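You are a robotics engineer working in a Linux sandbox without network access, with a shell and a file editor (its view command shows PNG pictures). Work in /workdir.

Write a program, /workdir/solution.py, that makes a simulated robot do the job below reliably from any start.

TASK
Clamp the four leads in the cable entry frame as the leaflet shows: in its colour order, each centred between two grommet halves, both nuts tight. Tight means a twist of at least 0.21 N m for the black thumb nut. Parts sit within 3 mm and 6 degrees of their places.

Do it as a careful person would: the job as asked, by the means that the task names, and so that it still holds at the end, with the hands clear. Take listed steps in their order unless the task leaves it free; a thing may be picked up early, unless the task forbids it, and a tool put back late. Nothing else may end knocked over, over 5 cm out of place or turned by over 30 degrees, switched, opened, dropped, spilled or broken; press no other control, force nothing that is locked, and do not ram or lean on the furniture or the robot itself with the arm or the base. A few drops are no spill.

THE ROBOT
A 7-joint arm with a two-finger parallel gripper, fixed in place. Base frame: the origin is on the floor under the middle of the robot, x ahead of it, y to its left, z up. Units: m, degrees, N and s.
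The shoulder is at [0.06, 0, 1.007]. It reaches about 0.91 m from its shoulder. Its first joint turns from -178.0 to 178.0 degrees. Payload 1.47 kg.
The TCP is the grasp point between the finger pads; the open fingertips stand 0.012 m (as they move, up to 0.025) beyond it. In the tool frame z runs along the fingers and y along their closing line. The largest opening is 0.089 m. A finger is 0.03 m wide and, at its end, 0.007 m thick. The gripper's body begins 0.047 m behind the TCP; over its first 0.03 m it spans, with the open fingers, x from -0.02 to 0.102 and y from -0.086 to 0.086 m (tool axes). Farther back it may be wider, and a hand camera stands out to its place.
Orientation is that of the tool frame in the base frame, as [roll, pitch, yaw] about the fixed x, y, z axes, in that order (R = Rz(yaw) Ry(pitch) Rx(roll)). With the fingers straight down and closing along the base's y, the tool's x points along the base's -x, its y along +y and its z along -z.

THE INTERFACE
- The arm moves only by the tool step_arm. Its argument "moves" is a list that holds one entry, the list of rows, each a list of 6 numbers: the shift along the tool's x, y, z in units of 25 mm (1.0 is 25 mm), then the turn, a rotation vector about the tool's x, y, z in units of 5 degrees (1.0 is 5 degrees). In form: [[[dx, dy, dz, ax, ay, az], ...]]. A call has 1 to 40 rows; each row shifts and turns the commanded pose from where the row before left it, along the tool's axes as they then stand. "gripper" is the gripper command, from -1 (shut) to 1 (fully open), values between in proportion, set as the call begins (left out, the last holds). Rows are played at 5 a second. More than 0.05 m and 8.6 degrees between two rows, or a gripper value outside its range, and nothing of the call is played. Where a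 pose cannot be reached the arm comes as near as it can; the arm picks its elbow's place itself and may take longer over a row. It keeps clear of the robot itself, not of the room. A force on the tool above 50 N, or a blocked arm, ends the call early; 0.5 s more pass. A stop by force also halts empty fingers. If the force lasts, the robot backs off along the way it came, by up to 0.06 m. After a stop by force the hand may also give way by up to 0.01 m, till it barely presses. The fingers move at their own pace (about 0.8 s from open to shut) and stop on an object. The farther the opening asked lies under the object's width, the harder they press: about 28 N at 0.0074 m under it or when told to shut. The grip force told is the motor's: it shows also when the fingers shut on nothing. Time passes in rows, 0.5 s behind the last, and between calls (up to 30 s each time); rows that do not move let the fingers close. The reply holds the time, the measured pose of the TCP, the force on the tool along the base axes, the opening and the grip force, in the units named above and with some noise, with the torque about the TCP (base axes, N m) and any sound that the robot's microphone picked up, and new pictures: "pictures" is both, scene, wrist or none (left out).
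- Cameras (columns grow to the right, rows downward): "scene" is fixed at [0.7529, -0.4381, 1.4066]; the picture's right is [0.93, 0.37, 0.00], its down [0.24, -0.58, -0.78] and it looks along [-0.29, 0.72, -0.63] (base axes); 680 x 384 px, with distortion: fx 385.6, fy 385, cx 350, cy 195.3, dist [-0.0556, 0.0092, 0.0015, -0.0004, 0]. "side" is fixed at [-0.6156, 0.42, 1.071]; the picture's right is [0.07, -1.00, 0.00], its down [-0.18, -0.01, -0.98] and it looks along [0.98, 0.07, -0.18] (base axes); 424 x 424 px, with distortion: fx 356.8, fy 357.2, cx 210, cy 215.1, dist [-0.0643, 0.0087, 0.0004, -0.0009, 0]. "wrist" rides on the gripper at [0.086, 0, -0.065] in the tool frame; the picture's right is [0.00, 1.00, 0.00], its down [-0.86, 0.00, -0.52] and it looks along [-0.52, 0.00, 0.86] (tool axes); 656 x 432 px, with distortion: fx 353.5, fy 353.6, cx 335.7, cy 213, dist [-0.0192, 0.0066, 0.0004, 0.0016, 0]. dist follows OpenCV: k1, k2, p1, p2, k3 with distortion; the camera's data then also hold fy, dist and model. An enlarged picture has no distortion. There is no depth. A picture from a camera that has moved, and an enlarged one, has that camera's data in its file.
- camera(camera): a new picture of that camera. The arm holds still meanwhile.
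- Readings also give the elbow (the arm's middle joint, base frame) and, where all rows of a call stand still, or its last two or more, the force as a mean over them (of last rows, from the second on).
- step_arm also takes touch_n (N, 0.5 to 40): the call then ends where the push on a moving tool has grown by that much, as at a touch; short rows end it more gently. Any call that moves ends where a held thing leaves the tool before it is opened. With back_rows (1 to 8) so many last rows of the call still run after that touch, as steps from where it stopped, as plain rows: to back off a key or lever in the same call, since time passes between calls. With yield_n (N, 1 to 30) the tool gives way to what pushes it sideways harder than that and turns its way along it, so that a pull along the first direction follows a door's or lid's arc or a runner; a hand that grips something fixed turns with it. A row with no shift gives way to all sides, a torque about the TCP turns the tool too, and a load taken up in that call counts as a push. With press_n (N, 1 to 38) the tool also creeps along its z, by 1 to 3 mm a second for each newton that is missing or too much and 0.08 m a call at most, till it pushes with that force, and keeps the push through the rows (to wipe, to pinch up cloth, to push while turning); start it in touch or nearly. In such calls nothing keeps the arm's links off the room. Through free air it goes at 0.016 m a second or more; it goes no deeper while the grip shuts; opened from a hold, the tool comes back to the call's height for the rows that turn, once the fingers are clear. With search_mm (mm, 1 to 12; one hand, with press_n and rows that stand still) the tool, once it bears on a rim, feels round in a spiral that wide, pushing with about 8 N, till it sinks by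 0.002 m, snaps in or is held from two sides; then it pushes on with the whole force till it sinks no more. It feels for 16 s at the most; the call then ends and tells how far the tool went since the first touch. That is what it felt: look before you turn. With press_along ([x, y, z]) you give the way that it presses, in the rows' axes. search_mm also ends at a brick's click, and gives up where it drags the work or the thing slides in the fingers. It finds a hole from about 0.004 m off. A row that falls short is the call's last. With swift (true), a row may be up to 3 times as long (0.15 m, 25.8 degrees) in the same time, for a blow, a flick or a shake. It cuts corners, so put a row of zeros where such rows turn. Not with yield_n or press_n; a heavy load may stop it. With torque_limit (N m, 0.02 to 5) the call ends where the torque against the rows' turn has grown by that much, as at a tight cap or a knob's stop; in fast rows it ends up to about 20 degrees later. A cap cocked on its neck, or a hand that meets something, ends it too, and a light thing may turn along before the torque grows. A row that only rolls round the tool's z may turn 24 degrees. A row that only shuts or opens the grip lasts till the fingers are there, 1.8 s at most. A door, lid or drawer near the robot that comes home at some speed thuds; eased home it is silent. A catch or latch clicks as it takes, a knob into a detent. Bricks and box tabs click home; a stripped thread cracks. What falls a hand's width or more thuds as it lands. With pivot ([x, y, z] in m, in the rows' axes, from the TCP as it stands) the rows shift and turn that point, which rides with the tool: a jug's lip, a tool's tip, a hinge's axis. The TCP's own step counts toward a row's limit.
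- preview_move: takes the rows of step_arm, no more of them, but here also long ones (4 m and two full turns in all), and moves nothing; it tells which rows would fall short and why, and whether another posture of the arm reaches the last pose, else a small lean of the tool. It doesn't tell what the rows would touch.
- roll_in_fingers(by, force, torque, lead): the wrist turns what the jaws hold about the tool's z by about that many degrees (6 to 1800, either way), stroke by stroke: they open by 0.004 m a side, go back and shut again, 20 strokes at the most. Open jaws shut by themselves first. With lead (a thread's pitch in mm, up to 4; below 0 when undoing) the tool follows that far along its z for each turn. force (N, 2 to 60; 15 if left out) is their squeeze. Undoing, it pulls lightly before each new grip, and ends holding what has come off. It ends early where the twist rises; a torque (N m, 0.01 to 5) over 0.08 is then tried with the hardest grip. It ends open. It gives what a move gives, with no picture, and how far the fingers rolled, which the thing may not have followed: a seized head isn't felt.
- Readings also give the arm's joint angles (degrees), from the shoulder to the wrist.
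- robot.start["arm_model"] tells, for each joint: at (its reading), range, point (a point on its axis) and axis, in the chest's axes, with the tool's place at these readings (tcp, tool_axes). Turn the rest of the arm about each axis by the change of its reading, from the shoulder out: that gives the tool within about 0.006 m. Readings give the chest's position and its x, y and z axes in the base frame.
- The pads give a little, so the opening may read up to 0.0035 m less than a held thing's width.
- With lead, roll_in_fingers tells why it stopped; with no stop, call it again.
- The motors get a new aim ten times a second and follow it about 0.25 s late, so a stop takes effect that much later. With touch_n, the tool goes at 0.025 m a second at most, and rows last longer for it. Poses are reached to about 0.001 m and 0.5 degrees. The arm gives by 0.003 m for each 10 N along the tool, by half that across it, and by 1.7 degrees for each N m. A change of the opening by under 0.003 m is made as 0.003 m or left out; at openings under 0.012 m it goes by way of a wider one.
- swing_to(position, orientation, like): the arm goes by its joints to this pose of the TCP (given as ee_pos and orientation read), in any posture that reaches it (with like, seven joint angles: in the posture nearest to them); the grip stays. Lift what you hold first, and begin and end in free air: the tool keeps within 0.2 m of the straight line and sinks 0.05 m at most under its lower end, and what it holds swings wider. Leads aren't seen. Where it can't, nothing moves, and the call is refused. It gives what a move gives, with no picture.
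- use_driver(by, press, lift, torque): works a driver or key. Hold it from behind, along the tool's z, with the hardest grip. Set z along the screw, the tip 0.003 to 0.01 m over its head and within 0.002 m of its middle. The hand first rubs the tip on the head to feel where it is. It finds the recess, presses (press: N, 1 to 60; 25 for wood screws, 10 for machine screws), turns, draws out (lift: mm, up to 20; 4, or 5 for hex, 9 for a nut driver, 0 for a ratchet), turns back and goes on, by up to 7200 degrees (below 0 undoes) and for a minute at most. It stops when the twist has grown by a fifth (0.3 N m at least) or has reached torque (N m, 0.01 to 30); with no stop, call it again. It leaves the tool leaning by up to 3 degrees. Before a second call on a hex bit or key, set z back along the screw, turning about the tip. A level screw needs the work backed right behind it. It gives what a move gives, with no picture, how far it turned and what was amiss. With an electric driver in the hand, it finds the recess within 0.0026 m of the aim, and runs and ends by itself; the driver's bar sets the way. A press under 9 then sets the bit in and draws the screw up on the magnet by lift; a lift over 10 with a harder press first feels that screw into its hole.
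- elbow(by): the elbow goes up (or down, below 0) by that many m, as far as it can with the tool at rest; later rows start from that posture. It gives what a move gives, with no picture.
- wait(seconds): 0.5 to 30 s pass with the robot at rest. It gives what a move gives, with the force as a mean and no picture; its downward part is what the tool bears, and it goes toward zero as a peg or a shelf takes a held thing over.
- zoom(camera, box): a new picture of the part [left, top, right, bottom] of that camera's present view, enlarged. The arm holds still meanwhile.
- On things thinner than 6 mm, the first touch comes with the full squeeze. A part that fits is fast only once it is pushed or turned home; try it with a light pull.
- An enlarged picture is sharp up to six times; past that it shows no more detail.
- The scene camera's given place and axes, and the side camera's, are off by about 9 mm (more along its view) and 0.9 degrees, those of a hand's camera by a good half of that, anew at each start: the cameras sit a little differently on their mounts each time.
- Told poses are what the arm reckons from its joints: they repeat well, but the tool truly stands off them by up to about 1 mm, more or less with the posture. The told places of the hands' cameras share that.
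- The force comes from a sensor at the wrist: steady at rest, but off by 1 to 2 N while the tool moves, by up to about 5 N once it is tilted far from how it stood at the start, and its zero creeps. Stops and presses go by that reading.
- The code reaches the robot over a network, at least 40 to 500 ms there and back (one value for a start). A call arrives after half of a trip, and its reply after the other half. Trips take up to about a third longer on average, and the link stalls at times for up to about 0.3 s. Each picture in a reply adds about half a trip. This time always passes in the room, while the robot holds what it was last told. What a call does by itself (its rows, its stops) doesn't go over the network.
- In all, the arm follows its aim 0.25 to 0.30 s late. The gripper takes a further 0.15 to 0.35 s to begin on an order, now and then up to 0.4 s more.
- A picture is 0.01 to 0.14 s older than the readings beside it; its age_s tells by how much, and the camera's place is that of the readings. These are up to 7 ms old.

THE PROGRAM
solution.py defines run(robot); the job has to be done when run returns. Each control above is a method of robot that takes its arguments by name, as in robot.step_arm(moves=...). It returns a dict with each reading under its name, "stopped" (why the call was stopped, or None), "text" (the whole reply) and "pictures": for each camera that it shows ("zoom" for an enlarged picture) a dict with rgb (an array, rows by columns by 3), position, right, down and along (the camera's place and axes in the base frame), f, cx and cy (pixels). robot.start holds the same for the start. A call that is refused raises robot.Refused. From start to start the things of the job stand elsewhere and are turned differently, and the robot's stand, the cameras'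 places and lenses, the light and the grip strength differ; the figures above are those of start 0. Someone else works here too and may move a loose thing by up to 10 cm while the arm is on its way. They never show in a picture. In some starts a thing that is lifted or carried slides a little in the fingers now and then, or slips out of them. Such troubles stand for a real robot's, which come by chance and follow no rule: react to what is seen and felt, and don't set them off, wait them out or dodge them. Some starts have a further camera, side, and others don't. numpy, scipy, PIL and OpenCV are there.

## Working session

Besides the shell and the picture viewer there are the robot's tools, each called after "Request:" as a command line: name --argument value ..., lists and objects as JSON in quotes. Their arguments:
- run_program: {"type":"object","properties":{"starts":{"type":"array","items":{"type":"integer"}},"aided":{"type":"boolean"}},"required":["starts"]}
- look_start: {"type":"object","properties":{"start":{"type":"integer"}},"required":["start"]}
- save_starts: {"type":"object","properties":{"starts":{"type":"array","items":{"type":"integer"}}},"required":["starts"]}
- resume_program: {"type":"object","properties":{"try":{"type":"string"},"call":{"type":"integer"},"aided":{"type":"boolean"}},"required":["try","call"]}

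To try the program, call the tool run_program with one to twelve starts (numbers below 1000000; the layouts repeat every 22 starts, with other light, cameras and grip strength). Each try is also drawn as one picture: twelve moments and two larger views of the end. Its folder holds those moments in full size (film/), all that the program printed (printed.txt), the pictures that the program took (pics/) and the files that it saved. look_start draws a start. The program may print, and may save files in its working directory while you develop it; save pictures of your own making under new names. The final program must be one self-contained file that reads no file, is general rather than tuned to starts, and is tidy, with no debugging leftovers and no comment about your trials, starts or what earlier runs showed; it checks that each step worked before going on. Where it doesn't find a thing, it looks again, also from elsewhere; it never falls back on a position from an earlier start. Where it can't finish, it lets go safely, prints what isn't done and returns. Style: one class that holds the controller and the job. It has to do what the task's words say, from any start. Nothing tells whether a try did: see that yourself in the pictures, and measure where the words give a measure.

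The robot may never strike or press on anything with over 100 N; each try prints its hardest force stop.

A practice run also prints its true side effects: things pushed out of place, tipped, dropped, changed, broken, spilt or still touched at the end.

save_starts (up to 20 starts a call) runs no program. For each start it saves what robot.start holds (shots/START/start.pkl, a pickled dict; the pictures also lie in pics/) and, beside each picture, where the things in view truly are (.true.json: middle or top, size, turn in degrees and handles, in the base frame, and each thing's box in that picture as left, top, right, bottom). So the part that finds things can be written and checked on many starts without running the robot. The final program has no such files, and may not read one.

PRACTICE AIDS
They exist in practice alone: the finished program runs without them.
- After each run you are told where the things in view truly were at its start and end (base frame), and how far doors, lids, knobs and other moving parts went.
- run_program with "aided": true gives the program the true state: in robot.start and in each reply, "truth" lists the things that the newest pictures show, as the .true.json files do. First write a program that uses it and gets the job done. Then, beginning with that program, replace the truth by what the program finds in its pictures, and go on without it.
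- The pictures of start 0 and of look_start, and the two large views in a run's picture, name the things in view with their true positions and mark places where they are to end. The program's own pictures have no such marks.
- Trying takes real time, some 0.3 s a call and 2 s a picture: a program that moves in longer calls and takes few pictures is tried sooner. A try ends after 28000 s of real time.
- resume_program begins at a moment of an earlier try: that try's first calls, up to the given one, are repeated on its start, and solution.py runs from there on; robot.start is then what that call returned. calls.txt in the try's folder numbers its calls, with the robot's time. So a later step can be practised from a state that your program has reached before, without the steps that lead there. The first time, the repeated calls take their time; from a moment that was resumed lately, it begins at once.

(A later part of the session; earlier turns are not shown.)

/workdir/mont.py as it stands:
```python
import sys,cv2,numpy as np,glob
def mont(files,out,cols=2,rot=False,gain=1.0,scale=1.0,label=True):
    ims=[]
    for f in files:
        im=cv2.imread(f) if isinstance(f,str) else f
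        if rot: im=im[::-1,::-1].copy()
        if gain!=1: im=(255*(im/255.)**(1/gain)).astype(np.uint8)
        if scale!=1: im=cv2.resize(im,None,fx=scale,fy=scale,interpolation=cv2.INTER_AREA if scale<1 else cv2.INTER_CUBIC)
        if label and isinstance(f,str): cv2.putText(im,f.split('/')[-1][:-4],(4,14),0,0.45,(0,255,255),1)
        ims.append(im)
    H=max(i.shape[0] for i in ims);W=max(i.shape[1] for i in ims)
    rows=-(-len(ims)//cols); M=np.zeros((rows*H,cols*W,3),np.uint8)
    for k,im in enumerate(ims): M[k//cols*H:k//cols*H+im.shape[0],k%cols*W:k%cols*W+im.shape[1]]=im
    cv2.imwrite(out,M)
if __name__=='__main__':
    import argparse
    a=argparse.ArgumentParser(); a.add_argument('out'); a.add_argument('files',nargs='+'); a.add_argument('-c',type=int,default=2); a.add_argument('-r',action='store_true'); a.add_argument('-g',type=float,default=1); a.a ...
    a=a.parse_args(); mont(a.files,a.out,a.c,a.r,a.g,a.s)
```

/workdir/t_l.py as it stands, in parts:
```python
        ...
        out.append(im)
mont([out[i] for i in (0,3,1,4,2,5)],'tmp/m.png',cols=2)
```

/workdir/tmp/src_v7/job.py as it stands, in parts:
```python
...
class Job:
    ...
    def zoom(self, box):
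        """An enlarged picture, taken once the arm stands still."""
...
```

```bash
cd /workdir && cat src/vision.py
```

```text
# ---------------------------------------------------------------- seeing

# Each tint's log ratios of red and of blue to green and its log brightness, all against the bench's,
# then their spreads.
TINTS = {
    "bench": (0.0, 0.0, -0.1, 0.035, 0.07, 0.45),
    "grey": (-0.09, 0.2, -0.3, 0.04, 0.06, 0.5),
    "paper": (-0.02, 0.17, 0.15, 0.04, 0.06, 0.3),
    "slate": (-0.22, 0.38, -0.6, 0.07, 0.09, 0.5),
    "blue": (-0.8, 1.0, -0.9, 0.3, 0.3, 0.5),
    "black": (-0.02, 0.15, -1.8, 0.12, 0.18, 0.35),
    "brass": (0.22, -0.85, -0.6, 0.1, 0.3, 0.45),
    "yellow": (0.15, -1.2, -0.2, 0.1, 0.3, 0.45),
    "orange": (0.75, -0.6, -0.3, 0.2, 0.3, 0.45),
    "green": (-1.2, -0.55, -0.8, 0.4, 0.25, 0.5),
}


def make_view(picture, position, mount, gap):
    """A picture of the wrist camera, taken with the TCP at this position."""
    axes = Rotation.from_matrix(np.column_stack([picture[k] for k in ("right", "down", "along")])).as_matrix()
    tool = pose(position, axes @ CAMERA[:3, :3].T)
    rgb = np.asarray(picture["rgb"], np.float32)
    return Record(rgb=rgb, image=cv2.GaussianBlur(16 * np.sqrt(rgb + 4), (0, 0), 0.7), tool=tool, pose=tool @ mount,
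                  f=picture["f"], centre=np.array([picture["cx"], picture["cy"]]) - 0.5, gap=gap,
                  covers=[(jaws(gap), tool)])


def hue_and_light(rgb):
    logs = np.log(cv2.GaussianBlur(rgb, (0, 0), 0.7) + 6)
    return logs[..., ::2] - logs[..., 1:2], logs.mean(2)


def bench_hue(pictures):
    """The commonest pale warm hue."""
    hues = np.vstack([hue[light > 4] for hue, light in (hue_and_light(rgb[::3, ::3]) for rgb in pictures)])
    counts, red, blue = np.histogram2d(*hues.T, bins=60, range=((-0.1, 0.3), (-0.6, -0.08)))
    i, j = np.unravel_index(cv2.GaussianBlur(counts, (0, 0), 2).argmax(), counts.shape)
    return np.array([red[i:i + 2].mean(), blue[j:j + 2].mean()], np.float32)


def add_tints(view, bench):
    """Gives the view, for each tint, a map of how likely each pixel is to have it."""
    hue, light = hue_and_light(view.rgb)
    hue = hue - bench
    plain = np.linalg.norm(hue, axis=2) < 0.07
    plain &= light > np.percentile(light, 90) - 0.8
    light = light - (np.median(light[plain]) if plain.mean() > 0.02 else np.percentile(light, 90))
    features = np.dstack([hue, light])
    odds = {name: (1 + np.sum(((features - np.float32(t[:3])) / np.float32(t[3:])) ** 2, 2) / 6) ** -4.5
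            / float(np.prod(t[3:])) ** 0.5 for name, t in TINTS.items()}
    total = sum(odds.values()) + 0.002
    view.tints = {name: odds[name] / total for name in odds}
    view.tints["grey"] = view.tints["paper"] = view.tints["white"] = view.tints["grey"] + view.tints["paper"]
    view.tints["brass"] = view.tints["yellow"] = view.tints["brass"] + view.tints["yellow"]
    view.tints["neutral"] = view.tints["black"] + view.tints["grey"]
    return view


def silhouette(view, bodies, grow=0):
    """The pixels that the bodies take up, and those within `grow` pixels of them."""
    mask = np.zeros(view.image.shape[:2], np.uint8)
    for form, T in bodies:
        for s in form.solids:
            pixels = np.clip(project(view, carry(T, s.corners)), -4000, 4000)
            hull = cv2.convexHull(np.round(8 * pixels).astype(np.int32))
            cv2.fillConvexPoly(mask, hull, 1, shift=3)
            if grow:
                cv2.polylines(mask, [hull], True, 1, 2 * int(grow), shift=3)
    return mask > 0


def scale(view, T):
    """Pixels for each mm at the place of T."""
    return view.f * MM / np.linalg.norm(T[:3, 3] - view.pose[:3, 3])


def fit(views, form, T, spread, blurs, covers=(), axes=np.eye(3), slack=0.5 * MM):
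    """The pose near T at which the shape's edges lie best on those in the views.

    `spread` tells how far off T may be (mm and degrees, along `axes`). `blurs` (mm) narrow the choice of
    edges round by round. Each of several views may stand off its told place a little."""
    basis = np.kron(np.eye(2), axes)
    prior = basis @ np.diag(np.r_[np.multiply(spread[:3], MM), np.radians(spread[3:])] ** -2.0) @ basis.T
    firmness = (slack if len(views) > 1 else 1e-6) ** -2
    shifts, guess = np.zeros((len(views), 3)), T
    for blur in blurs:
        H, g, terms = prior.copy(), prior @ offset(T, guess), []
        for view, shift in zip(views, shifts):
            U = pose(shift) @ T
            pixels = max(blur * scale(view, T), 1.0)
            marks = edge_points(view, form, U, covers, max(3.0, min(pixels, 8.0)))
            gap, sure = match(view, marks, pixels)
            J = pixel_rates(view, marks, U[:3, 3])
            weighted = J.T * sure / (1 + pixels ** 2 / 2)
            A, b = weighted @ J, weighted @ gap * 1.3
            K, c = np.linalg.inv(A[:3, :3] + firmness * np.eye(3)), b[:3] - firmness * shift
            H += A - A[:, :3] @ K @ A[:3]
            g += b - A[:, :3] @ K @ c
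            terms.append((K, c, A[:3]))
        step = np.linalg.solve(H, g)
        for shift, (K, c, A) in zip(shifts, terms):
            shift += K @ (c - A @ step)
        T = nudged(T, step)
    return T


def support(views, form, T, covers=(), blur=0.4):
    """The share of the shape's edges that the views bear out: of all, and of those that face the worst way."""
    sure, rates = [], []
    for view in views:
        marks = edge_points(view, form, T, covers, 3.0)
        sure.append(match(view, marks, max(blur * scale(view, T), 1.0))[1])
        rates.append(unit(pixel_rates(view, marks, T[:3, 3])[:, :3])[:, :2])
    sure, rates = np.concatenate(sure), np.vstack(rates)
    worst = np.linalg.eigvals(np.linalg.solve(rates.T @ rates + 3 * np.eye(2), rates.T * sure @ rates)).real.min()
    return sure.sum() / (len(sure) + 5), worst


def fill(views, form, T, tint, covers=()):
    """How much of what shows of the shape has the tint, less how much of the strip around it has.

    Where most of either is covered, the little that shows counts for less."""
    totals = np.zeros((2, 3))
    for view in views:
        others, eye = [*covers, *view.covers, *riders(form, T)], view.pose[:3, 3]
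        within = np.argwhere(silhouette(view, [(form, T)]))
        stride = 1 + len(within) // 400
        sights = unit(rays(view, within[::stride, ::-1]))
        shown = within[::stride][depths(eye, sights, [(form, T)]) < depths(eye, sights, others, 0.3 * MM)]
        strip = silhouette(view, [(form, T)], 2 + 3 * scale(view, T)) & ~silhouette(view, [(form, T)], 1)
        bare = strip & ~silhouette(view, others, 1)
        totals += [(stride * view.tints[tint][tuple(shown.T)].sum(), stride * len(shown), 0.35 * len(within)),
                   (view.tints[tint][bare].sum(), bare.sum(), 0.6 * strip.sum())]
    share = totals[:, 0] / (totals[:, 1:].max(1) + 10)
    return share[0] - 0.7 * share[1]


def plan_view(views, tints, low, size, cell, z, covers):
    """Maps of the tints on the level z, from the corner `low` on, without what the bodies cover."""
    level = np.array([[cell, 0, low[0]], [0, cell, low[1]], [0, 0, z]])
    sums = np.zeros((size[1], size[0], len(tints) + 1), np.float32)
    for view in views:
        K = np.array([[view.f, 0, view.centre[0]], [0, view.f, view.centre[1]], [0, 0, 1]])
        to_picture = K @ view.pose[:3, :3].T @ (level - np.outer(view.pose[:3, 3], Z))
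        rows, columns = np.indices(view.image.shape[:2], np.float32)
        steep = np.maximum(-unit(rays(view, np.dstack([columns, rows])[::8, ::8]))[..., 2], 0) ** 8
        weight = cv2.resize(steep.astype(np.float32), view.image.shape[1::-1]) * ~silhouette(view, view.covers, 2)
        free = ~silhouette(view, covers, 2)
        layers = np.dstack([view.tints[t] * weight * free for t in tints] + [weight * (0.02 + 0.98 * free)])
        sums += cv2.warpPerspective(layers.astype(np.float32), to_picture, size,
                                    flags=cv2.INTER_LINEAR | cv2.WARP_INVERSE_MAP)
    return {t: sums[..., i] / (sums[..., -1] + 1e-4) for i, t in enumerate(tints)}


def sightings(views, sort, z, area, covers, most, faintest):
    """The poses on the level z, within the area's outline, at which the marks of a kind show best."""
    marks, headings, cell = sort.marks, sort.headings, sort.cell
    margin = max(np.linalg.norm(points, axis=1).max() for _, _, points in marks) * MM + 2 * cell
    low, (n, m) = area.min(0) - margin, ((np.ptp(area, axis=0) + 2 * margin) / cell + 2).astype(int).tolist()
    maps = plan_view(views, list({tint: 0 for tint, _, _ in marks}), low, (n, m), cell, z, covers)
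    within = cv2.fillConvexPoly(np.zeros((m, n), np.uint8), np.int32((area - low) / cell), 1)
    rows, columns = np.nonzero(within * cv2.dilate(maps[marks[0][0]], np.ones((5, 5), np.uint8)) > 0.4)
    places, index = low + cell * np.c_[columns, rows], rows * n + columns
    scores = np.zeros((len(index), len(headings)), np.float32)
    for k, yaw in enumerate(headings):
        for tint, weight, points in marks:
            steps = np.round(points @ spin(Z, yaw)[:2, :2].T * MM / cell).astype(int) @ [1, n]
            scores[:, k] += weight * maps[tint].ravel()[index[:, None] + steps].mean(1)
    found, best = [], scores.max(1, initial=0)
    while len(found) < most and best.max(initial=0) > faintest:
        i = best.argmax()
        found.append((best[i], pose((*places[i], z), spin(Z, headings[scores[i].argmax()]))))
        best[np.linalg.norm(places - places[i], axis=1) < max(18 * MM, margin / 3)] = 0
    return found


def patch(x, y, step=6.0):
    """Points that fill the box between these pairs of bounds."""
    return np.array(list(itertools.product(*(np.linspace(*b, 2 + int((b[1] - b[0]) / step)) for b in (x, y)))))


def border(x, y, step=8.0):
    points = patch((-x, x), (-y, y), step)
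    return points[(np.abs(points) > [x - 0.1, y - 0.1]).any(1)]


def ring(radius):
    return circle(radius, (0, 0, 0), 14)[:, :2]


def calibrate(views):
    """The camera's true place on the hand, from pictures of the open fingers, and how well they bear it out."""
    form = finger_shape(views[0].gap)
    fixed = [Record(**{**vars(view), "pose": CAMERA, "covers": []}) for view in views]
    shifts = np.array(list(itertools.product(range(-18, 19, 2), range(-18, 19, 2), range(-30, 31, 2))))
    shifts, contrast = shifts @ CAMERA[:3, :3].T * MM, 0
    for view in fixed:
        marks, bare = edge_points(view, form, LEVEL, spacing=8), np.float32(~silhouette(view, [(form, LEVEL)]))
        outward = sum(s * sample(bare, marks.pixel + 3 * s * marks.normal).ravel() for s in SIDES)
        grey, pixels = cv2.GaussianBlur(view.image.mean(2), (0, 0), 4), project(view, marks.world + shifts[:, None])
        contrast += sum(s * sample(grey, pixels + 8 * s * marks.normal) for s in SIDES) @ outward
    results = []
    for shift in shifts[np.argsort(-contrast)[:8]]:
        T = fit(fixed, form, pose(shift), (3, 3, 3, 0.01, 0.01, 0.01), (1.5, 1.5, 1, 1), slack=1e-6)
        T = fit(fixed, form, T, (2, 2, 2, 1, 1, 1), (1, 0.7, 0.5, 0.4, 0.3, 0.2, 0.2, *[0.1] * 5), slack=1e-6)
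        results.append((inverse(T) @ CAMERA, support(fixed, form, T, blur=0.15)[0]))
    return max(results, key=lambda result: result[1])


# ---------------------------------------------------------------- finding things

PARTS = ("half", "lead", "bar", "washer", "nut")
LEAD_COLOURS = ("orange", "yellow", "green", "white")
HIGH_LEVELS = np.array([24, 36, 48, 60, 72]) * MM
LOOSE = (6, 6, 8, 10, 10, 10)
LEVEL, OVER, ACROSS = np.eye(4), turned(X, 180), turned(Z, 90)


def kind(name, form, tint, count, marks, headings, cell, levels, rests, spread, tumbles=()):
    """How to know a kind of thing.

    Its `marks` are sought at these headings, on a map with cells of this size, at these levels (mm) above the
    bench. `rests` are the ways it mostly lies, against the pattern's pose, and `tumbles` the ways it may be turned
    after a fall."""
    return Record(name=name, role=name.split()[-1], form=form, tint=tint, count=count,
                  marks=[(tint, *m) if len(m) == 2 else m for m in marks], headings=headings, cell=cell * MM,
                  levels=np.multiply(levels, MM), rests=rests, spread=spread, tumbles=tumbles)


def catalogue():
    def lowered(mm, T=LEVEL):
        return pose((0, 0, -mm * MM)) @ T

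    def all_round(axis, tilts, step, end=360):
        return [turned(Z, yaw) @ turned(axis, tilt) for tilt in tilts for yaw in range(0, end, step)]

    both_ways, disc = [LEVEL, turned(Z, 180)], np.vstack([ring(7), ring(12)])
    flat = (6, 6, 0.3, 0.05, 0.05, 4)
    kinds = [
        kind("leaflet", leaflet_shape(), "paper", 1,
             [(1, patch((-200, 200), (4, 40), 20)), (-1, patch((-200, 200), (-14, -8), 20)),
              (-0.5, np.array([(-226, 2), (226, 2), (-235, 8), (235, 8)]))],
             range(0, 360, 3), 6, [3], [pose((x * MM, y * MM, 0)) for x in (-12, 0, 12) for y in (-8, 0, 8)],
             (15, 15, 0.3, 0.2, 0.05, 4)),
        kind("frame", frame_shape(), "grey", 1,
             [(1, patch((-118, 118), (-32, 32), 16)), (-0.7, border(134, 48, 16)),
              ("yellow", 0.5, patch((-90, -54), (-30, -26), 12))], range(0, 360, 4), 4, [9], [lowered(9)], flat),
        kind("tray", tray_shape(), "slate", 1, [(1, patch((-118, 118), (-56, 56), 16)), (-0.7, border(133, 70, 16))],
             range(0, 180, 4), 4, [5], [lowered(5, T) for T in both_ways], flat),
        kind("rack", rack_shape(), "slate", 1, [(1.4, patch((-95, 95), (-33, 33), 10)), (-0.7, border(108, 47, 12))],
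             range(0, 180, 4), 4, [10], [lowered(10)], flat),
        kind("bar", bar_shape(), "grey", 1, [(1, patch((-106, 106), (-9, 9), 9)), (-0.8, border(121, 23, 12))],
             range(0, 180, 3), 3, [14], [LEVEL], LOOSE,
             [turned(Y, pitch) @ turned(X, roll) for pitch in (0, 14, -14) for roll in (0, 45, 90, -45)]),
        kind("washer", washer_shape(), "brass", 2, [(1, ring(7)), (-1, ring(16))], [0], 1.5, [10], [LEVEL],
             (5, 5, 6, 15, 15, 1), [LEVEL, *all_round(X, (30, 65), 45)]),
        kind("nut", nut_shape(), "black", 2,
             [(tint, *mark) for tint in ("neutral", "black") for mark in ((0.5, disc), (-0.5, ring(22)))], [0], 2, [13],
             [LEVEL], (5, 5, 6, 12, 12, 1), [LEVEL, OVER, *all_round(X, (25, 60, 90, 120, 155), 45)]),
    ]
    for colour, groove in (("blue", 8.2), ("black", 5.6)):
        kinds.append(kind(colour + " half", half_shape(groove), colour, 4,
                          [(1, patch((-17, 17), (-14, 14))), (-0.8, border(28, 24))], range(0, 180, 10), 2, [9],
                          [LEVEL, OVER, ACROSS, ACROSS @ OVER], (5, 5, 4, 6, 6, 12),
                          all_round(X, (0, 30, -30, 90), 30, 180) + all_round(Y, (30, -30, 90), 30, 180)))
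    return {sort.name: sort for sort in kinds}


def lead_kind(colour, radius):
    cable, beside = patch((-38, 38), (-2, 2)), patch((-30, 30), (-15, 15), 31)
    boots = np.vstack([patch((50 * s, 66 * s)[::s], (-3, 3)) for s in SIDES])
    return kind(colour + " lead", lead_shape(radius), colour, 1, [(0.7, cable), ("black", 0.5, boots), (-0.6, beside)],
                range(0, 180, 4), 2, [11, 24], [ACROSS], LOOSE,
                [turned(X, tilt) for tilt in (0, 15, -15, 30, -30, 50, -50)])


def body(thing):
    return thing.form, thing.T


def seeing(views, form, T, most=4):
    """The views that show the shape best."""
    points = carry(T, form.points[::max(1, len(form.points) // 40)])
    worth = []
    for view in views:
        eye = view.pose[:3, 3]
        seen = inside(view, project(view, points), 3) & ~hidden(points, eye, view.covers, 0)
        worth.append(seen.mean() ** 2 * scale(view, T) * max(unit(eye - T[:3, 3])[2], 0) if seen.mean() > 0.2 else 0)
    return [views[i] for i in np.argsort(worth)[::-1][:most] if worth[i] > 0.15 * max(worth)]


def grade(views, sort, T, covers):
    """How well the views bear out a thing at this pose: above 1 it is surely there.

    Of a lead only the cable is coloured. A nut is glossy and may look any shade of grey."""
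    tinted = Record(solids=sort.form.solids[:1], riders=[]) if sort.role == "lead" else sort.form
    tints = (sort.tint, "neutral") if sort.role == "nut" else (sort.tint,)
    return support(views, sort.form, T, covers)[0] + max(fill(views, tinted, T, tint, covers) for tint in tints)


def nearby(bodies, form, T, margin=40 * MM):
    return [(f, U) for f, U in bodies if np.linalg.norm(U[:3, 3] - T[:3, 3]) < f.radius + form.radius + margin]


def shows_groove(views, T):
    """Whether the upper face of a grommet half is shaded by its groove rather than plain."""
    x, y = np.meshgrid(np.arange(-13, 14), np.arange(-12, 13, 2), indexing="ij")
    points = carry(T, np.dstack([x, y, np.full(x.shape, 9 * np.sign(T[2, 2]))]) * MM)
    ripples = []
    for view in views:
        pixels = project(view, points)
        if inside(view, pixels).all() and not hidden(points.reshape(-1, 3), view.pose[:3, 3], view.covers, 0).any():
            shade = np.median(sample(view.image, pixels).mean(2), axis=1)
            ripples.append(np.std(shade - np.polyval(np.polyfit(x[:, 0], shade, 1), x[:, 0])))
    return np.median(ripples) > 2.5 if ripples else T[2, 2] > 0


def upright(role, T):
    """The same pose of a symmetric thing, described with its z as far up as its symmetry allows."""
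    if role == "lead":
        return T @ turned(Y, np.degrees(np.arctan2(T[2, 0], T[2, 2])))
    if role in ("bar", "washer") and T[2, 2] < 0:
        T = T @ OVER
    if role == "washer" and angle(T[:3, 2], Z) < 6:
        return pose(T[:3, 3])
    if role in ("washer", "nut"):
        return T @ turned(Z, heading(T[2, :2]))
    return T


def best_fit(views, sort, guesses, covers):
    """The thing of this kind that fits the views best, from guesses of its pose."""
    form, grades = sort.form, [0]
    views, covers = seeing(views, form, guesses[0]), nearby(covers, form, guesses[0])
    size = np.clip(form.radius / (60 * MM), 1, 2)
    for blurs, spare, keep in ((size * np.array([3, 3, 2, 1.5, 1]), guesses[:1], 4),
                               ((1.5, 1, 0.7, 0.5, 0.4, 0.3, 0.3, 0.2), [], 1)):
        if views:
            guesses = spare + [fit(views, form, T, sort.spread, blurs, covers) for T in guesses]
            grades = [grade(views, sort, T, covers) for T in guesses]
            guesses = [guesses[i] for i in np.argsort(grades)[::-1][:keep]]
    T = guesses[0]
    if sort.role == "half" and views:
        other = fit(views, form, T @ OVER, sort.spread, (0.5, 0.3, 0.2), covers)
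        if abs(T[2, 2]) > 0.8:
            T = T if shows_groove(views, T) == (T[2, 2] > 0) else other
        else:
            T = max((T, other), key=lambda U: support(views, form, U, covers)[0])
    return Record(kind=sort, name=sort.name, role=sort.role, form=form, T=upright(sort.role, T), grade=max(grades),
                  seat=None)


def tumbled_fit(views, seen, covers, bench):
    """The thing that fits the views best among all the ways it may have come to lie where it was seen."""
    for _ in range(3):
        place = pose(seen.T[:3, 3], spin(Z, heading(seen.T[:3, 0])))
        guesses = [lifted(T, max(0, bench - lowest([(seen.form, T)])))
                   for T in (seen.T, *(place @ tumble for tumble in seen.kind.tumbles))]
        seen, before = best_fit(views, seen.kind, guesses, covers), seen
        if seen.grade < before.grade + 0.05:
            break
    return seen


def covering(things, name):
    """The bodies that may hide a thing of this name; the tray and the rack only lie under others."""
    return [body(t) for t in things if t.role not in ("tray", "rack") or name in ("tray", "rack")]


def sure(thing):
    """Whether a sighting can be trusted; what carries other things shows less of itself."""
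    return thing.grade > (0.9 if thing.role in ("tray", "rack") or thing.form.riders else 1.15)


def candidates(views, sort, things, bench, area, anyhow=False, hints=()):
    """The best fits of a kind to the places in the area where its marks show, and to the hinted poses.

    With `anyhow` it may also have tumbled, or lie on top of other things."""
    covers, wanted = covering(things, sort.name), missing(things, sort)
    tumbled = anyhow and sort.role in PARTS
    confusing = [body(t) for t in things if t.kind.tint == sort.tint or t.role in ("lead", "leaflet")]
    label = [(label_shape(), t.T) for t in things if t.role == "frame" and sort.role == "washer"]
    masks = label + (confusing if anyhow else covers)
    most, faintest, weakest = (wanted + 9, 0.1, 0.2) if tumbled else (wanted + 3, 0.25, 0.55)
    seen = [s for z in (*sort.levels, *(HIGH_LEVELS if tumbled else ()))
            for s in sightings(views, sort, bench + z, area, masks, most, faintest)]
    places = []
    for strength, T in sorted(seen, key=lambda s: -s[0]):
        crowded = sum(np.hypot(*(T - U)[:2, 3]) < 25 * MM for U in places) > 1
        if strength > weakest * max(s for s, _ in seen) and not crowded:
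            places.append(T)
    fits = [best_fit(views, sort, [T @ rest for rest in sort.rests], covers) for T in places[:most]]
    fits += [best_fit(views, sort, [T], covers) for name, T in hints if name == sort.name]
    if not tumbled:
        return fits
    fits = [tumbled_fit(views, t, covers, bench) for t in sorted(fits, key=lambda t: -t.grade)[:wanted + 2]]
    under = [body(t) for t in things if t.role != "leaflet"]
    return [t for t in fits if min(lowest([body(t)]) - bench, clearance(*body(t), under)) < 8 * MM]


def surest(found, things):
    """Those of the sightings that can be trusted and added to the things."""
    new = []
    for thing in sorted(filter(sure, found), key=lambda t: -t.grade):
        if missing(things + new, thing.kind) and not any(same_place(thing, other) for other in things + new):
            new.append(thing)
    return new


def missing(things, sort):
    return sort.count - sum(t.kind is sort for t in things)


def same_place(thing, other):
    """Whether two sightings cannot both be true."""
    if "tray" in (thing.role, other.role) or "rack" in (thing.role, other.role):
        return False
    return np.linalg.norm(thing.T[:3, 3] - other.T[:3, 3]) < 8 * MM or clearance(*body(thing), [body(other)]) < -4 * MM


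def bench_level(views, middle, levels):
    """The one of the levels on which the views agree best about where the bench is bare."""
    places = patch((-0.6, 0.6), (-0.6, 0.6), 0.008) + middle[:2]
    layers = [np.dstack([view.tints["bench"], ~silhouette(view, view.covers, 3)]) for view in views]

    def discord(z):
        pixels = [project(view, np.c_[places, np.full(len(places), z)]) for view in views]
        bare, seen = np.array([sample(layer, p) * inside(view, p)[:, None]
                               for view, layer, p in zip(views, layers, pixels)]).T
        mean = np.sum(seen * bare, 1, keepdims=True) / (seen.sum(1, keepdims=True) + 1e-6)
        return np.average((bare - mean) ** 2, weights=seen)

    return min(levels, key=discord)


def bench_outline(views, level, middle):
    """The corners of the bench's top."""
    low, cell = middle[:2] - 0.8, 0.008
    bare = plan_view(views, ["bench"], low, (200, 200), cell, level, [])["bench"] > 0.5
    bare = cv2.morphologyEx(bare.astype(np.uint8), cv2.MORPH_OPEN, np.ones((3, 3), np.uint8))
    contours = cv2.findContours(bare, cv2.RETR_EXTERNAL, cv2.CHAIN_APPROX_SIMPLE)[0]
    return np.float32(low + cell * cv2.convexHull(max(contours, key=cv2.contourArea))[:, 0])


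def read_lanes(view, leaflet):
    """The leads in the leaflet's view from above, from the end with the label on; None if they are unclear.

    Each is given by its colour and by whether it is one of the two thick ones, which its boots show."""
    def share(tint, points):
        points = np.c_[points, np.zeros(len(points))] * MM
        return sample(view.tints[tint], project(view, carry(leaflet @ turned(X, LEAFLET_LEAN), points))[None]).mean()

    readings, places = [], np.outer(SLOTS, (0.4, 0))
    cable, boot = np.array([(0, 10), (0, 12), (0, 14)]), patch((-6, 6), (24, 26), 0.25)
    for middle, way in itertools.product(patch((130, 140), (42, 52), 1.0), SIDES):
        label = share("yellow", middle + way * np.array([(-36, -11), (-34, -11), (-23, -11), (-21, -11)]))
        lanes = [{colour: share(colour, middle + way * (at + cable)) for colour in LEAD_COLOURS} for at in places]
        order = max(itertools.permutations(LEAD_COLOURS), key=lambda o: sum(lane[c] for lane, c in zip(lanes, o)))
        plainest = sorted(lane[colour] for lane, colour in zip(lanes, order))[1:]
        readings.append((min(label, *plainest), order, middle, way))
    clarity, order, middle, way = max(readings, key=lambda reading: reading[0])
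    widths = np.array([sum(share("black", middle + way * (at + s * boot)) for s in SIDES) for at in places])
    thick = widths > np.median(widths)
    clear = clarity > 0.5 and widths[thick].min() > 1.12 * widths[~thick].max()
    return list(zip(order, thick)) if clear else None
```

```bash
cd /workdir && cat dw.py hooks.py tracer.py sol_dev.py; ls runs | tail -30; sed -n 800,1000p runs/050_start179/calls.txt | cut -c1-150 | head -80
```

```text
import sys,json,glob,os,pickle,time
for _f in ('geo','kin','models','hand','vision','plan','job'):
    if os.path.exists(f'/workdir/src/{_f}.py'): exec(compile(open(f'/workdir/src/{_f}.py').read(),f'/workdir/src/{_f}.py','exec'))
def fullcat():
    K=catalogue(); K.update({c+' lead':lead_kind(c,r) for c,r in zip(LEAD_COLOURS,(7.5,5,7.5,5))}); return K
np.set_printoptions(precision=4,suppress=True,linewidth=170)
sys.path.insert(0,'/workdir')
from mont import mont
def overlay(v,bodies,covers=(),s=1,gain=1.4,spacing=4):
    im=(255*(v.rgb[...,::-1]/255.)**(1/gain)).astype(np.uint8); im=cv2.resize(im,None,fx=s,fy=s,interpolation=cv2.INTER_CUBIC)
    for form,T in bodies:
        for p in edge_points(v,form,T,covers,spacing).pixel:
            x,y=np.round((p+0.5)*s-0.5).astype(int); im[y,x:x+2]=(0,0,255)
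    return im
def loadpic(f):
    c=json.load(open(f.replace('.png','.json'))); c['rgb']=cv2.imread(f)[...,::-1].copy(); return c
def asview(c,mount=None,gap=0.0888):
    A=np.c_[c['right'],c['down'],c['along']]
    return make_view(c,np.array(c['position'])-A@CAMERA[:3,:3].T@CAMERA[:3,3],CAMERA if mount is None else mount,gap)
def survey(s):
    cs=[loadpic(f) for f in sorted(glob.glob(glob.glob(f'runs/01[45]_start{s}')[0]+'/pics/*zoom.png'))]
    f=f'tmp/mount{s}.npy'
    if not os.path.exists(f):
        M,q=calibrate([asview(c) for c in cs[:10:2]]); np.save(f,M); print(s,'mount',(offset(CAMERA,M)*[1e3,1e3,1e3,57.3,57.3,57.3]).round(2),round(q,2))
    vs=[asview(c,np.load(f)) for c in cs]; h=bench_hue([v.rgb for v in vs])
    return [add_tints(v,h) for v in vs]
HEAD={s:(0 if s in (3,7,8,11,14,17,18,19) else 45) for s in range(22)}
def things_of(s):
    return [Record(name=n,role=fullcat()[n].role,form=fullcat()[n].form,T=T) for n,i,T in pickle.load(open(f'/workdir/tmp/things{s}.pk','rb'))]
def crop(v,t,half=None,s=4,gain=1.8,draw=True):
    c=project(v,t.T[:3,3]).round().astype(int); h=half or int(t.form.radius/MM*scale(v,t.T)*1.25+6)
    im=np.pad(overlay(v,[body(t)] if draw else [],s=s,gain=gain,spacing=2),((h*s,h*s),(h*s,h*s),(0,0)))
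    c=np.clip(c,0,[655,431]); return im[c[1]*s:(c[1]+2*h)*s,c[0]*s:(c[0]+2*h)*s].copy()
def topview(s,res=0.0016):
    vs=survey(s); a,b=np.meshgrid(np.arange(0.65,-0.65,-res),np.arange(1.0,0.25,-res)); P=np.stack([b,a,0*a+0.75],-1)@spin(Z,HEAD[s]).T
    best=np.full(a.shape,1e9); out=np.zeros(a.shape+(3,),np.uint8)
    for v in vs:
        u=project(v,P); d=np.linalg.norm(u-[335,190],axis=-1); ok=inside(v,u)&~((u[...,1]>270)&(np.abs(u[...,0]-335)>60))&(d<best)
        out[ok]=sample(v.rgb,u)[ok]; best[ok]=d[ok]
    r=np.hypot(P[...,0]-.06,P[...,1]); out[np.abs(r-0.725)<res/2]=(255,0,0)
    return out[...,::-1].copy()
def replay(run,state):
    """a Job without a robot, and a function that gives the view of a zoom call"""
    D=glob.glob(f'/workdir/runs/{run}*')[0]+'/'; j=Job.__new__(Job); vars(j).update(pickle.load(open(D+f'state_{state}.pk','rb')))
    meta=pickle.load(open(D+'meta.pk','rb')); fs=sorted(glob.glob(D+'pics/*zoom.png'),key=lambda f:int(f.split('/')[-1].split('_')[0])); cs=sorted(meta); fs=fs[-len(cs):]
    def at(c):
        m=meta[c]; v=add_tints(make_view(loadpic(fs[cs.index(c)]),m['tool'][:3,3],j.mount,m['gap']),j.hue); v.held=m['held']; return v
    return j,at,cs
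def d6(A,B,R=np.eye(3)):
    d=offset(A,B); return ' '.join('%.2f'%x for x in np.r_[R.T@d[:3]/MM,np.degrees(R.T@d[3:])])
def laststate(run): return max(int(f.split('_')[-1][:-3]) for f in glob.glob(f'/workdir/runs/{run}/state_*.pk'))
def jobat(run,c,cache={}):
    """a Job (no robot) with the things as they were believed at zoom call c"""
    if run not in cache: cache[run]=(*replay(run,laststate(run)),pickle.load(open(f'/workdir/runs/{run}/meta.pk','rb')))
    j,at,cs,meta=cache[run]; K=j.kinds=fullcat(); j.held=None; j.tried=[]
    j.steps=seats([(j.steps[4+i].name,j.steps[i].name) for i in range(4)])
    j.things=[Record(kind=K[n],name=n,role=K[n].role,form=K[n].form,T=T,seat=None,was=s,grade=1.5) for n,i,T,s in meta[c]['things']]
    for t in [t for t in j.things if t.was]:
        t.seat=min((s for s in j.steps if s.name==t.name),key=lambda s:apart(j.the('frame').T@s.pose,t.T)[0]); t.on_frame=seated(t,t.seat,j.the('frame').T)
    j.set_frame(j.the('frame').T); return j,at,cs
from dw import *
def add(st,dw):
    say,ov,wrap=st.say,st.ov,st.wrap
    def desc(j,t): return '%s r%.0f a%.0f z%.1f t%.0f'%(t.name,100*np.linalg.norm(t.T[:2,3]-[.06,0]),heading(t.T[:3,3]-[.06,0,0]),(t.T[2,3]-j.bench)/MM,angle(t.T[:3,2],Z))
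    def miss(j): return [n for n,k in j.kinds.items() if missing(j.things,k)]
    def a_zoom(j,v,b,box): st.view=v; st.meta[st.calls]=dict(tool=v.tool,gap=v.gap,held=j.held and (j.held.thing.name,j.held.pose),things=[(t.name,0,t.T,bool(t.seat)) for t in j.things])
    st.meta={}; wrap('zoom',after=a_zoom)
    def a_prep(j,r,b,*a): say('!bench',round(j.bench,4),'facing',round(j.facing),'missing',miss(j),'weak',[(t.name,round(float(t.grade),2)) for t in j.things if t.grade<1.25 and t.role not in('rack','tray')]); st.save()
    wrap('prepare',after=a_prep); wrap('read_leaflet',after=lambda j,r,b:say('!lanes',[s.name for s in r[:8]]) if [s.name[:3] for s in r[:8]]!=['blu','bla','blu','bla','ora','yel','gre','whi'] else 0)
    def a_take(j,r,b,*a,**k):
        new=[t for t in j.things if not any(t is u for u in b)]
        if j.steps and len(new)<4: say('!found',[desc(j,t)+' g%.2f'%t.grade for t in new],'missing',miss(j))
    wrap('take_in',lambda j,*a,**k:list(j.things),a_take)
    b_=[0]
    wrap('seat',lambda j,t,s:(b_.__setitem__(0,t.seat),inverse(j.the('frame').T)@t.T)[1],lambda j,r,b,t,s:s and (say('SEAT' if not b_[0] else 'reseat',[x is s for x in j.steps].index(True),t.name,d6(lined_up(t.role,b,s.pose),b)),st.save()))
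    def b_refit(j,views,t,*a):
        s=best_fit(views,t.kind,[t.T],covering(j.lying(but=t),t.name)); return t.T,s.grade
    def a_refit(j,r,b,views,t,*a):
        say(('!'*int(b[1]<1.25 and t.role not in('rack','tray'))+'refit' if r else '!'*int(b[1]>0)+'refit failed'),len(views),desc(j,t),'g%.2f'%b[1],'d',d6(b[0],lined_up(t.role,b[0],t.T)))
        cv2.imwrite(f'ov/{st.calls:04d}_refit_{t.role}.jpg',np.hstack([overlay(v,[body(t)],covering(j.lying(but=t),t.name),gain=1.6) for v in views[:2]]))
    wrap('refit',b_refit,a_refit)
    def a_plan(j,w,b,t,*a,**k):
        say(('' if not w or w.cost<45 else '!')+'plan %s %.1fs'%(t.name,time.time()-b),w and 'lean %.0f/%.0f extra %.0f cost %.0f pinch %d at %s'%(angle((t.T@w.hold.pose)[:3,2],-Z),angle((w.target@w.hold.pose)[:3,2],-Z),(w.opening-w.hold.width)/MM,w.cost,w.hold.pinch,(carry(w.hold.pose,[0,0,fingertip(w.hold.width)])/MM).round(1)))
    wrap('plan',lambda *a,**k:time.time(),a_plan)
    def a_pick(j,r,b,t,w):
        say('picked d',d6(b,t.T),'gap %.1f'%(j.gap/MM)); ov('pick',st.view,[body(t)])
    wrap('pick',lambda j,t,w:t.T,a_pick)
    def a_load(j,r,b,v):
        s=support([v],*j.load(v.tool)[0],blur=.2); say(('!' if np.mean(s)<.42 or apart(b,j.held.pose)[0]>2*MM else '')+'load',j.held.thing.role,d6(b,j.held.pose),'s%.2f w%.2f'%s,'gap %.1f'%(j.gap/MM))
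    wrap('see_load',lambda j,v:j.held.pose,a_load)
    def a_frame(j,r,b,vs):
        c=j.strays(); F=j.the('frame'); s=support(vs,*body(F),c); say(('!' if apart(b,F.T)[0]>2.5*MM or s[1]<.42 else '')+'frame d',d6(b,F.T,b[:3,:3]),'z %.2f'%((F.T[2,3]-j.bench)/MM),'s%.2f w%.2f'%s)
        if j.held: (setattr(vs[0],'covers',vs[0].covers[:1]),ov('frame',vs[0],[body(F)]+j.load(vs[0].tool),[]))
    wrap('see_frame',lambda j,*a:j.the('frame').T,a_frame)
    def a_ff(j,r,b,vs): say('!'*int(apart(b,j.the('frame').T)[0]>2*MM)+'find_frame d',d6(b,j.the('frame').T,b[:3,:3]))
    wrap('find_frame',lambda j,*a:j.the('frame').T,a_ff)
    def wrench(j):
        R=j.the('frame').T[:3,:3]; o,b=st.last,st.before; F=np.subtract(o['contact_force'],b['contact_force']); M=np.subtract(o['torque'],b['torque'])
        M=M+np.cross(j.tool[:3,3]-(j.tool@j.held.pose)[:3,3],F); return 'F',(F@R).round(1),'M',(M@R*1000).round()
    def a_glide(j,r,b,*a,**k):
        if r and j.held: say('   at',(carry(inverse(j.the('frame').T),(j.tool@j.held.pose)[:3,3])/MM).round(1),*wrench(j))
    wrap('glide',None,a_glide)
    def b_grip(j,g):
        if 0: say('   before grip z %.2f'%((j.tool[2,3]+fingertip(j.gap)*j.tool[2,2]-j.bench)/MM),'F',st.last['contact_force'])
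    def a_grip(j,r,b,g):
        if .017<g<.0204 and not g==.02: say('   after grip z %.2f'%((j.tool[2,3]+fingertip(j.gap)*j.tool[2,2]-j.bench)/MM),'F',st.last['contact_force'],'gap %.1f'%(j.gap/MM),st.last['gripper_force'])
    wrap('grip',b_grip,a_grip)
    def b_rel(j): say('release at',(carry(inverse(j.the('frame').T),(j.tool@j.held.pose)[:3,3])/MM).round(1),*wrench(j))
    wrap('release',b_rel)
    for n in ('survey','look_around','recover','put_away','lay_ready','tighten','perch','drag','draw_out','uncover','review','centre'): wrap(n,lambda j,*a,n=n,**k:say(('' if n in('tighten','review') else '!')+n,*[x for x in a if isinstance(x,int)]))
    wrap('clear_away',None,lambda j,r,b,*a:r and say('!cleared away'))
    def a_step(j,r,b,path,rests=0,**k):
        if 'press_along' in k: say('   press z %.1f'%((lowest([(jaws(j.gap),j.tool)])-j.bench)/MM),st.last['contact_force'],'moved',(offset(b,j.tool)[:3]/MM).round(1))
    wrap('step',lambda j,*a,**k:j.tool,a_step)
    def b_adv(j,a):
        import tracer
        if st.t>st.maxtime or a>st.maxattempt: raise tracer.Abort()
    wrap('advance',b_adv)
    for n in ('insert','read_leaflet','travel','move','fill_seat','inspect'): wrap(n)
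"""dev only: logs and overlays round the Job's methods"""
from dw import *
import dw, traceback
class Tr: pass
class Abort(Exception): pass
def install(robot, maxtrouble):
    os.makedirs('ov',exist_ok=True); log=open('log.txt','w',buffering=1); st=Tr(); st.calls=0; st.t=0; st.truth=None; st.t0=time.time(); st.troubles=0
    def say(*a): print(f'c{st.calls} t{st.t:.0f}',*a,file=log)
    class R:
        Refused=robot.Refused; start=robot.start
        def __getattr__(s,n):
            f=getattr(robot,n)
            def g(**k):
                try: o=f(**k)
                except robot.Refused as e: say('!REFUSED',n,e,k if n=='swing_to' else '',st.joints); raise
                st.calls+=1; st.t=o.get('time_s',st.t)
                if 'ee_pos' in o: st.before,st.last=getattr(st,'last',o),o; st.joints=o['joint angles']
                if o.get('truth'): st.truth=o['truth']
                if o.get('stopped'): say(('' if 'as much as was asked' in o['stopped'] or 'torque asked' in o['stopped'] else '!')+'STOP',n,o['stopped'].replace('the force on the tool changed by as much as was asked','touch').split('; the commanded')[0][:130])
                if 'sound' in o.get('text','') or 'heard' in o.get('text',''): say('!SOUND',[l for l in o['text'].split('\n') if 'sound' in l or 'heard' in l])
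                if n=='roll_in_fingers': say('roll',o.get('fingers rolled'),o.get('strokes'),o['ee_pos'],o['joint angles'][-1],o['torque'])
                return o
            return g
    def ov(tag,view,bodies,covers=()):
        cv2.imwrite(f'ov/{st.calls:04d}_{tag}.jpg',overlay(view,bodies,covers,gain=1.6),[1,90])
    def wrap(name,before=None,after=None):
        f=getattr(Job,name)
        def g(j,*a,**k):
            b=before(j,*a,**k) if before else None
            try: r=f(j,*a,**k)
            except RuntimeError as e:
                if not getattr(e,'told',0):
                    say('!TROUBLE',name,str(e).split('; the comm')[0]); e.told=1; st.troubles+=1; st.save()
                    if st.troubles>=maxtrouble: raise Abort()
                raise
            if after: after(j,r,b,*a,**k)
            return r
        setattr(Job,name,g)
    st.say,st.ov,st.wrap=say,ov,wrap
    import hooks; hooks.add(st,dw)
    return R(),st
def save(j,f):
    d={k:v for k,v in vars(j).items() if k not in('robot','faults')}; pickle.dump(d,open(f,'wb'))
def go(robot,state=None,main=None,maxtrouble=5,maxtime=2600,maxattempt=9):
    r,st=install(robot,maxtrouble); st.maxtime=maxtime; st.maxattempt=maxattempt
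    if state:
        j=Job.__new__(Job); vars(j).update(pickle.load(open(state,'rb'))); j.robot=r; st.calls=int(state.split('_')[-1][:-3]); st.last=robot.start
        j.faults=(RuntimeError,robot.Refused)
        if 'ee_pos' in robot.start: j.read({**robot.start,'stopped':None})
    else: j=Job(r); j.faults=(RuntimeError,robot.Refused)
    st.save=lambda: (save(j,f'state_{st.calls}.pk'),pickle.dump(st.meta,open('meta.pk','wb')))
    try: main(j,st) if main else j.work()
    except Abort: print('ABORT')
    except Exception as e: open('exc.txt','w').write(traceback.format_exc()); print('EXC',repr(e))
    st.save()
    print('fitted',sum(bool(t.seat) for t in j.things),'tight',j.tightened,'calls',st.calls,'t',st.t,'real %.0f cpu %.0f'%(time.time()-st.t0,time.process_time()),'troubles',st.troubles)
def only(keep,tighten=True):
    """a main that fits only these seats"""
    def main(j,st):
        j.prepare(0); j.steps=[j.steps[i] for i in keep]; j.reviewed=True
        if not tighten: Job.tighten=lambda j,n:None
        j.work()
    return main
def loose(j,st):
    """a main that leaves the nuts loose"""
    Job.tighten=lambda j,n:None
    j.work()
def dropping(drops,seed=0,upto=17,keep=None,recover=False):
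    """a main that lets the parts for these seats fall on their way (list; repeats allowed)"""
    def main(j,st):
        rng=np.random.default_rng(seed); todo=list(drops); insert=Job.insert
        Job.tighten=lambda j,n:None
        if keep and not j.steps: j.prepare(0); j.steps=[j.steps[i] for i in keep]
        def ins(j,seat):
            i=[x is seat for x in j.steps].index(True)
            if i>=upto: raise Abort()
            if i not in todo: return insert(j,seat)
            todo.remove(i); f=rng.uniform(-.5,1); th=j.held.thing
            end=j.ending(th,inverse(j.held.pose),j.held.hold.width,alike(th.role,j.the('frame').T@seat.pose),seat.lift+3*MM)
            goal=j.raised(end.target@inverse(j.held.pose)); top=j.raised(j.tool)
            if f<0: d=offset(j.tool,top); j.glide(nudged(j.tool,d*min(1,-2*f)),15*MM); path=[]
            else:
                j.rise(); q=posture(j.chain,goal); q0=j.joints; qf=q0+(q-q0)*f; j.swing(forward(j.chain,qf)[0],qf)
                path=[nudged(j.tool,offset(j.tool,goal)*[1,1,1,0,0,0]/max(apart(j.tool,goal)[0],.1)*.02*k) for k in range(1,5)]
            st.say('!DROP',th.name,'f %.2f'%f,'at',(carry(inverse(j.the('frame').T),(j.tool@j.held.pose)[:3,3])/MM).round())
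            j.step(path,3,gripper=float(np.clip(2*(j.gap+.012)/OPEN-1,-1,1)))
        Job.insert=ins
        if recover: j.recover(1)
        j.work()
    return main
import sys; sys.path.insert(0,'/workdir')
import tracer
def run(robot):
    tracer.go(robot,maxtrouble=12,maxtime=3300,maxattempt=10)
046_start167
046_start172
046_start174
046_start175
047_start154
047_start157
047_start159
047_start161
047_start163
047_start164
047_start165
047_start166
047_start168
047_start169
047_start170
047_start171
048_start154
049_start164
050_start176
050_start177
050_start179
050_start181
050_start183
050_start185
050_start186
050_start187
050_start190
050_start193
050_start195
050_start196
800 1214.4 s swing_to
801 1215.3 s step_arm
802 1215.4 s zoom
803 1217.2 s step_arm
804 1221.2 s swing_to
805 1224.7 s step_arm
806 1225.6 s step_arm
807 1225.8 s zoom
808 1227.7 s step_arm
809 1229.8 s step_arm
810 1231.3 s step_arm
811 1233.2 s step_arm
812 1235.1 s step_arm
813 1236.9 s swing_to
814 1238.2 s step_arm
815 1239.5 s step_arm
816 1241.4 s step_arm
817 1244.8 s swing_to
818 1245.7 s step_arm
819 1245.8 s zoom
820 1248.3 s swing_to
821 1249.2 s step_arm
822 1249.3 s zoom
823 1258.5 s swing_to
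824 1259.4 s step_arm
825 1259.5 s zoom
826 1261.0 s swing_to
827 1261.9 s step_arm
828 1262.0 s zoom
829 1266.1 s swing_to
830 1267.2 s step_arm
831 1267.3 s zoom
832 1268.8 s swing_to
833 1269.6 s step_arm
834 1269.8 s zoom
835 1298.3 s step_arm
836 1299.2 s step_arm
837 1300.1 s step_arm
838 1301.5 s swing_to
839 1302.5 s step_arm
840 1302.6 s zoom
841 1304.4 s swing_to
842 1305.3 s step_arm
843 1305.5 s zoom
844 1308.0 s swing_to
845 1309.7 s step_arm
846 1309.9 s zoom
847 1312.5 s swing_to
848 1314.1 s step_arm
849 1314.4 s zoom
850 1316.1 s swing_to
851 1317.0 s step_arm
852 1317.2 s zoom
853 1319.4 s swing_to
854 1321.1 s step_arm
855 1321.2 s zoom
856 1323.6 s swing_to
857 1325.3 s step_arm
858 1325.5 s zoom
859 1327.2 s swing_to
860 1328.0 s step_arm
861 1328.2 s zoom
862 1329.7 s swing_to
863 1330.6 s step_arm
864 1330.8 s zoom
865 1332.5 s swing_to
866 1333.4 s step_arm
867 1333.5 s zoom
868 1335.7 s swing_to
869 1337.4 s step_arm
870 1337.5 s zoom
871 1370.3 s swing_to
872 1372.0 s step_arm
873 1372.1 s zoom
874 1373.6 s swing_to
875 1374.5 s step_arm
876 1374.7 s zoom
877 1379.3 s swing_to
878 1380.2 s step_arm
879 1380.3 s zoom
```

```bash
cd /workdir && ls runs/050_start179/pics/*zoom.png | wc -l; grep -c zoom runs/050_start179/calls.txt; cat > tmp/m179.py <<'E'
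from dw import *
D='runs/050_start179/'
cs=[int(l.split()[0]) for l in open(D+'calls.txt') if l.strip().endswith('zoom')]
fs=sorted(glob.glob(D+'pics/*zoom.png'),key=lambda f:int(f.split('/')[-1].split('_')[0]))
print(len(cs),len(fs))
a,b=int(sys.argv[1]),int(sys.argv[2])
ims=[]
for c,f in zip(cs,fs):
    if a<=c<=b:
        im=cv2.imread(f); im=(255*(im/255.)**(1/1.4)).astype(np.uint8); im=cv2.resize(im,(394,259),interpolation=cv2.INTER_AREA)
        cv2.putText(im,str(c),(5,20),0,0.7,(0,0,255),2); ims.append(im)
while len(ims)%4: ims.append(ims[0]*0)
cv2.imwrite('tmp/m.png',np.vstack([np.hstack(ims[i:i+4]) for i in range(0,len(ims),4)]))
E
./py tmp/m179.py 780 835
```

```text
524
524
524 524
```

View /workdir/tmp/m.png

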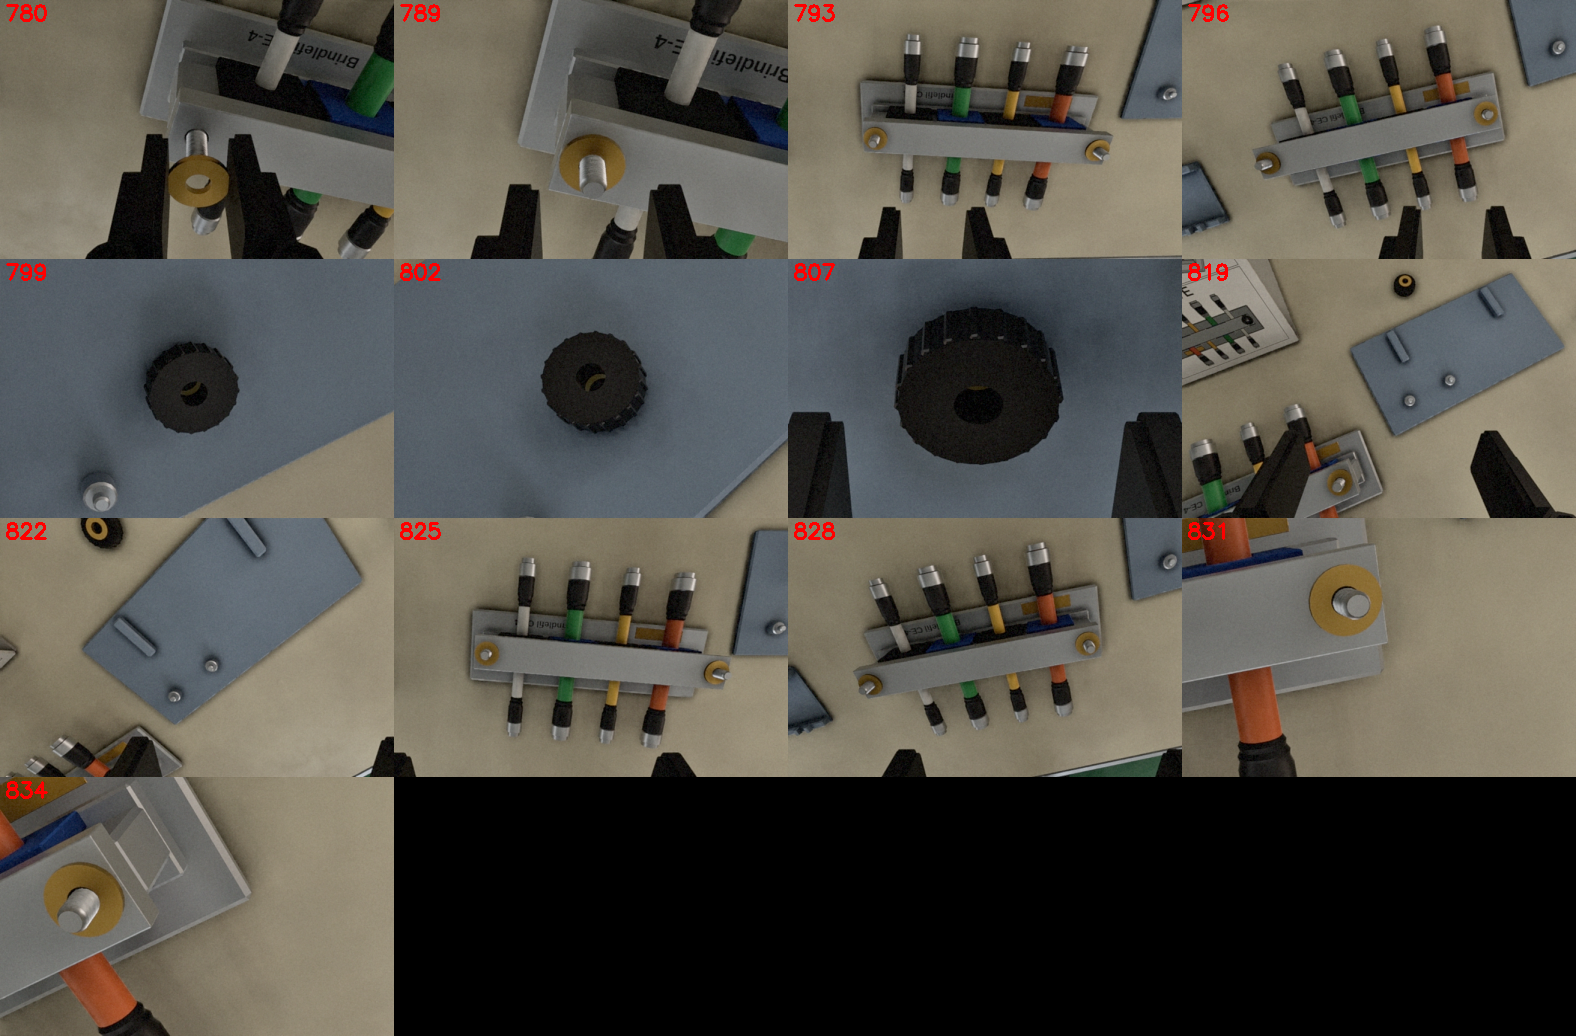

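```bash
cd /workdir && ./py tmp/m179.py 836 930
```

```text
524 524
```

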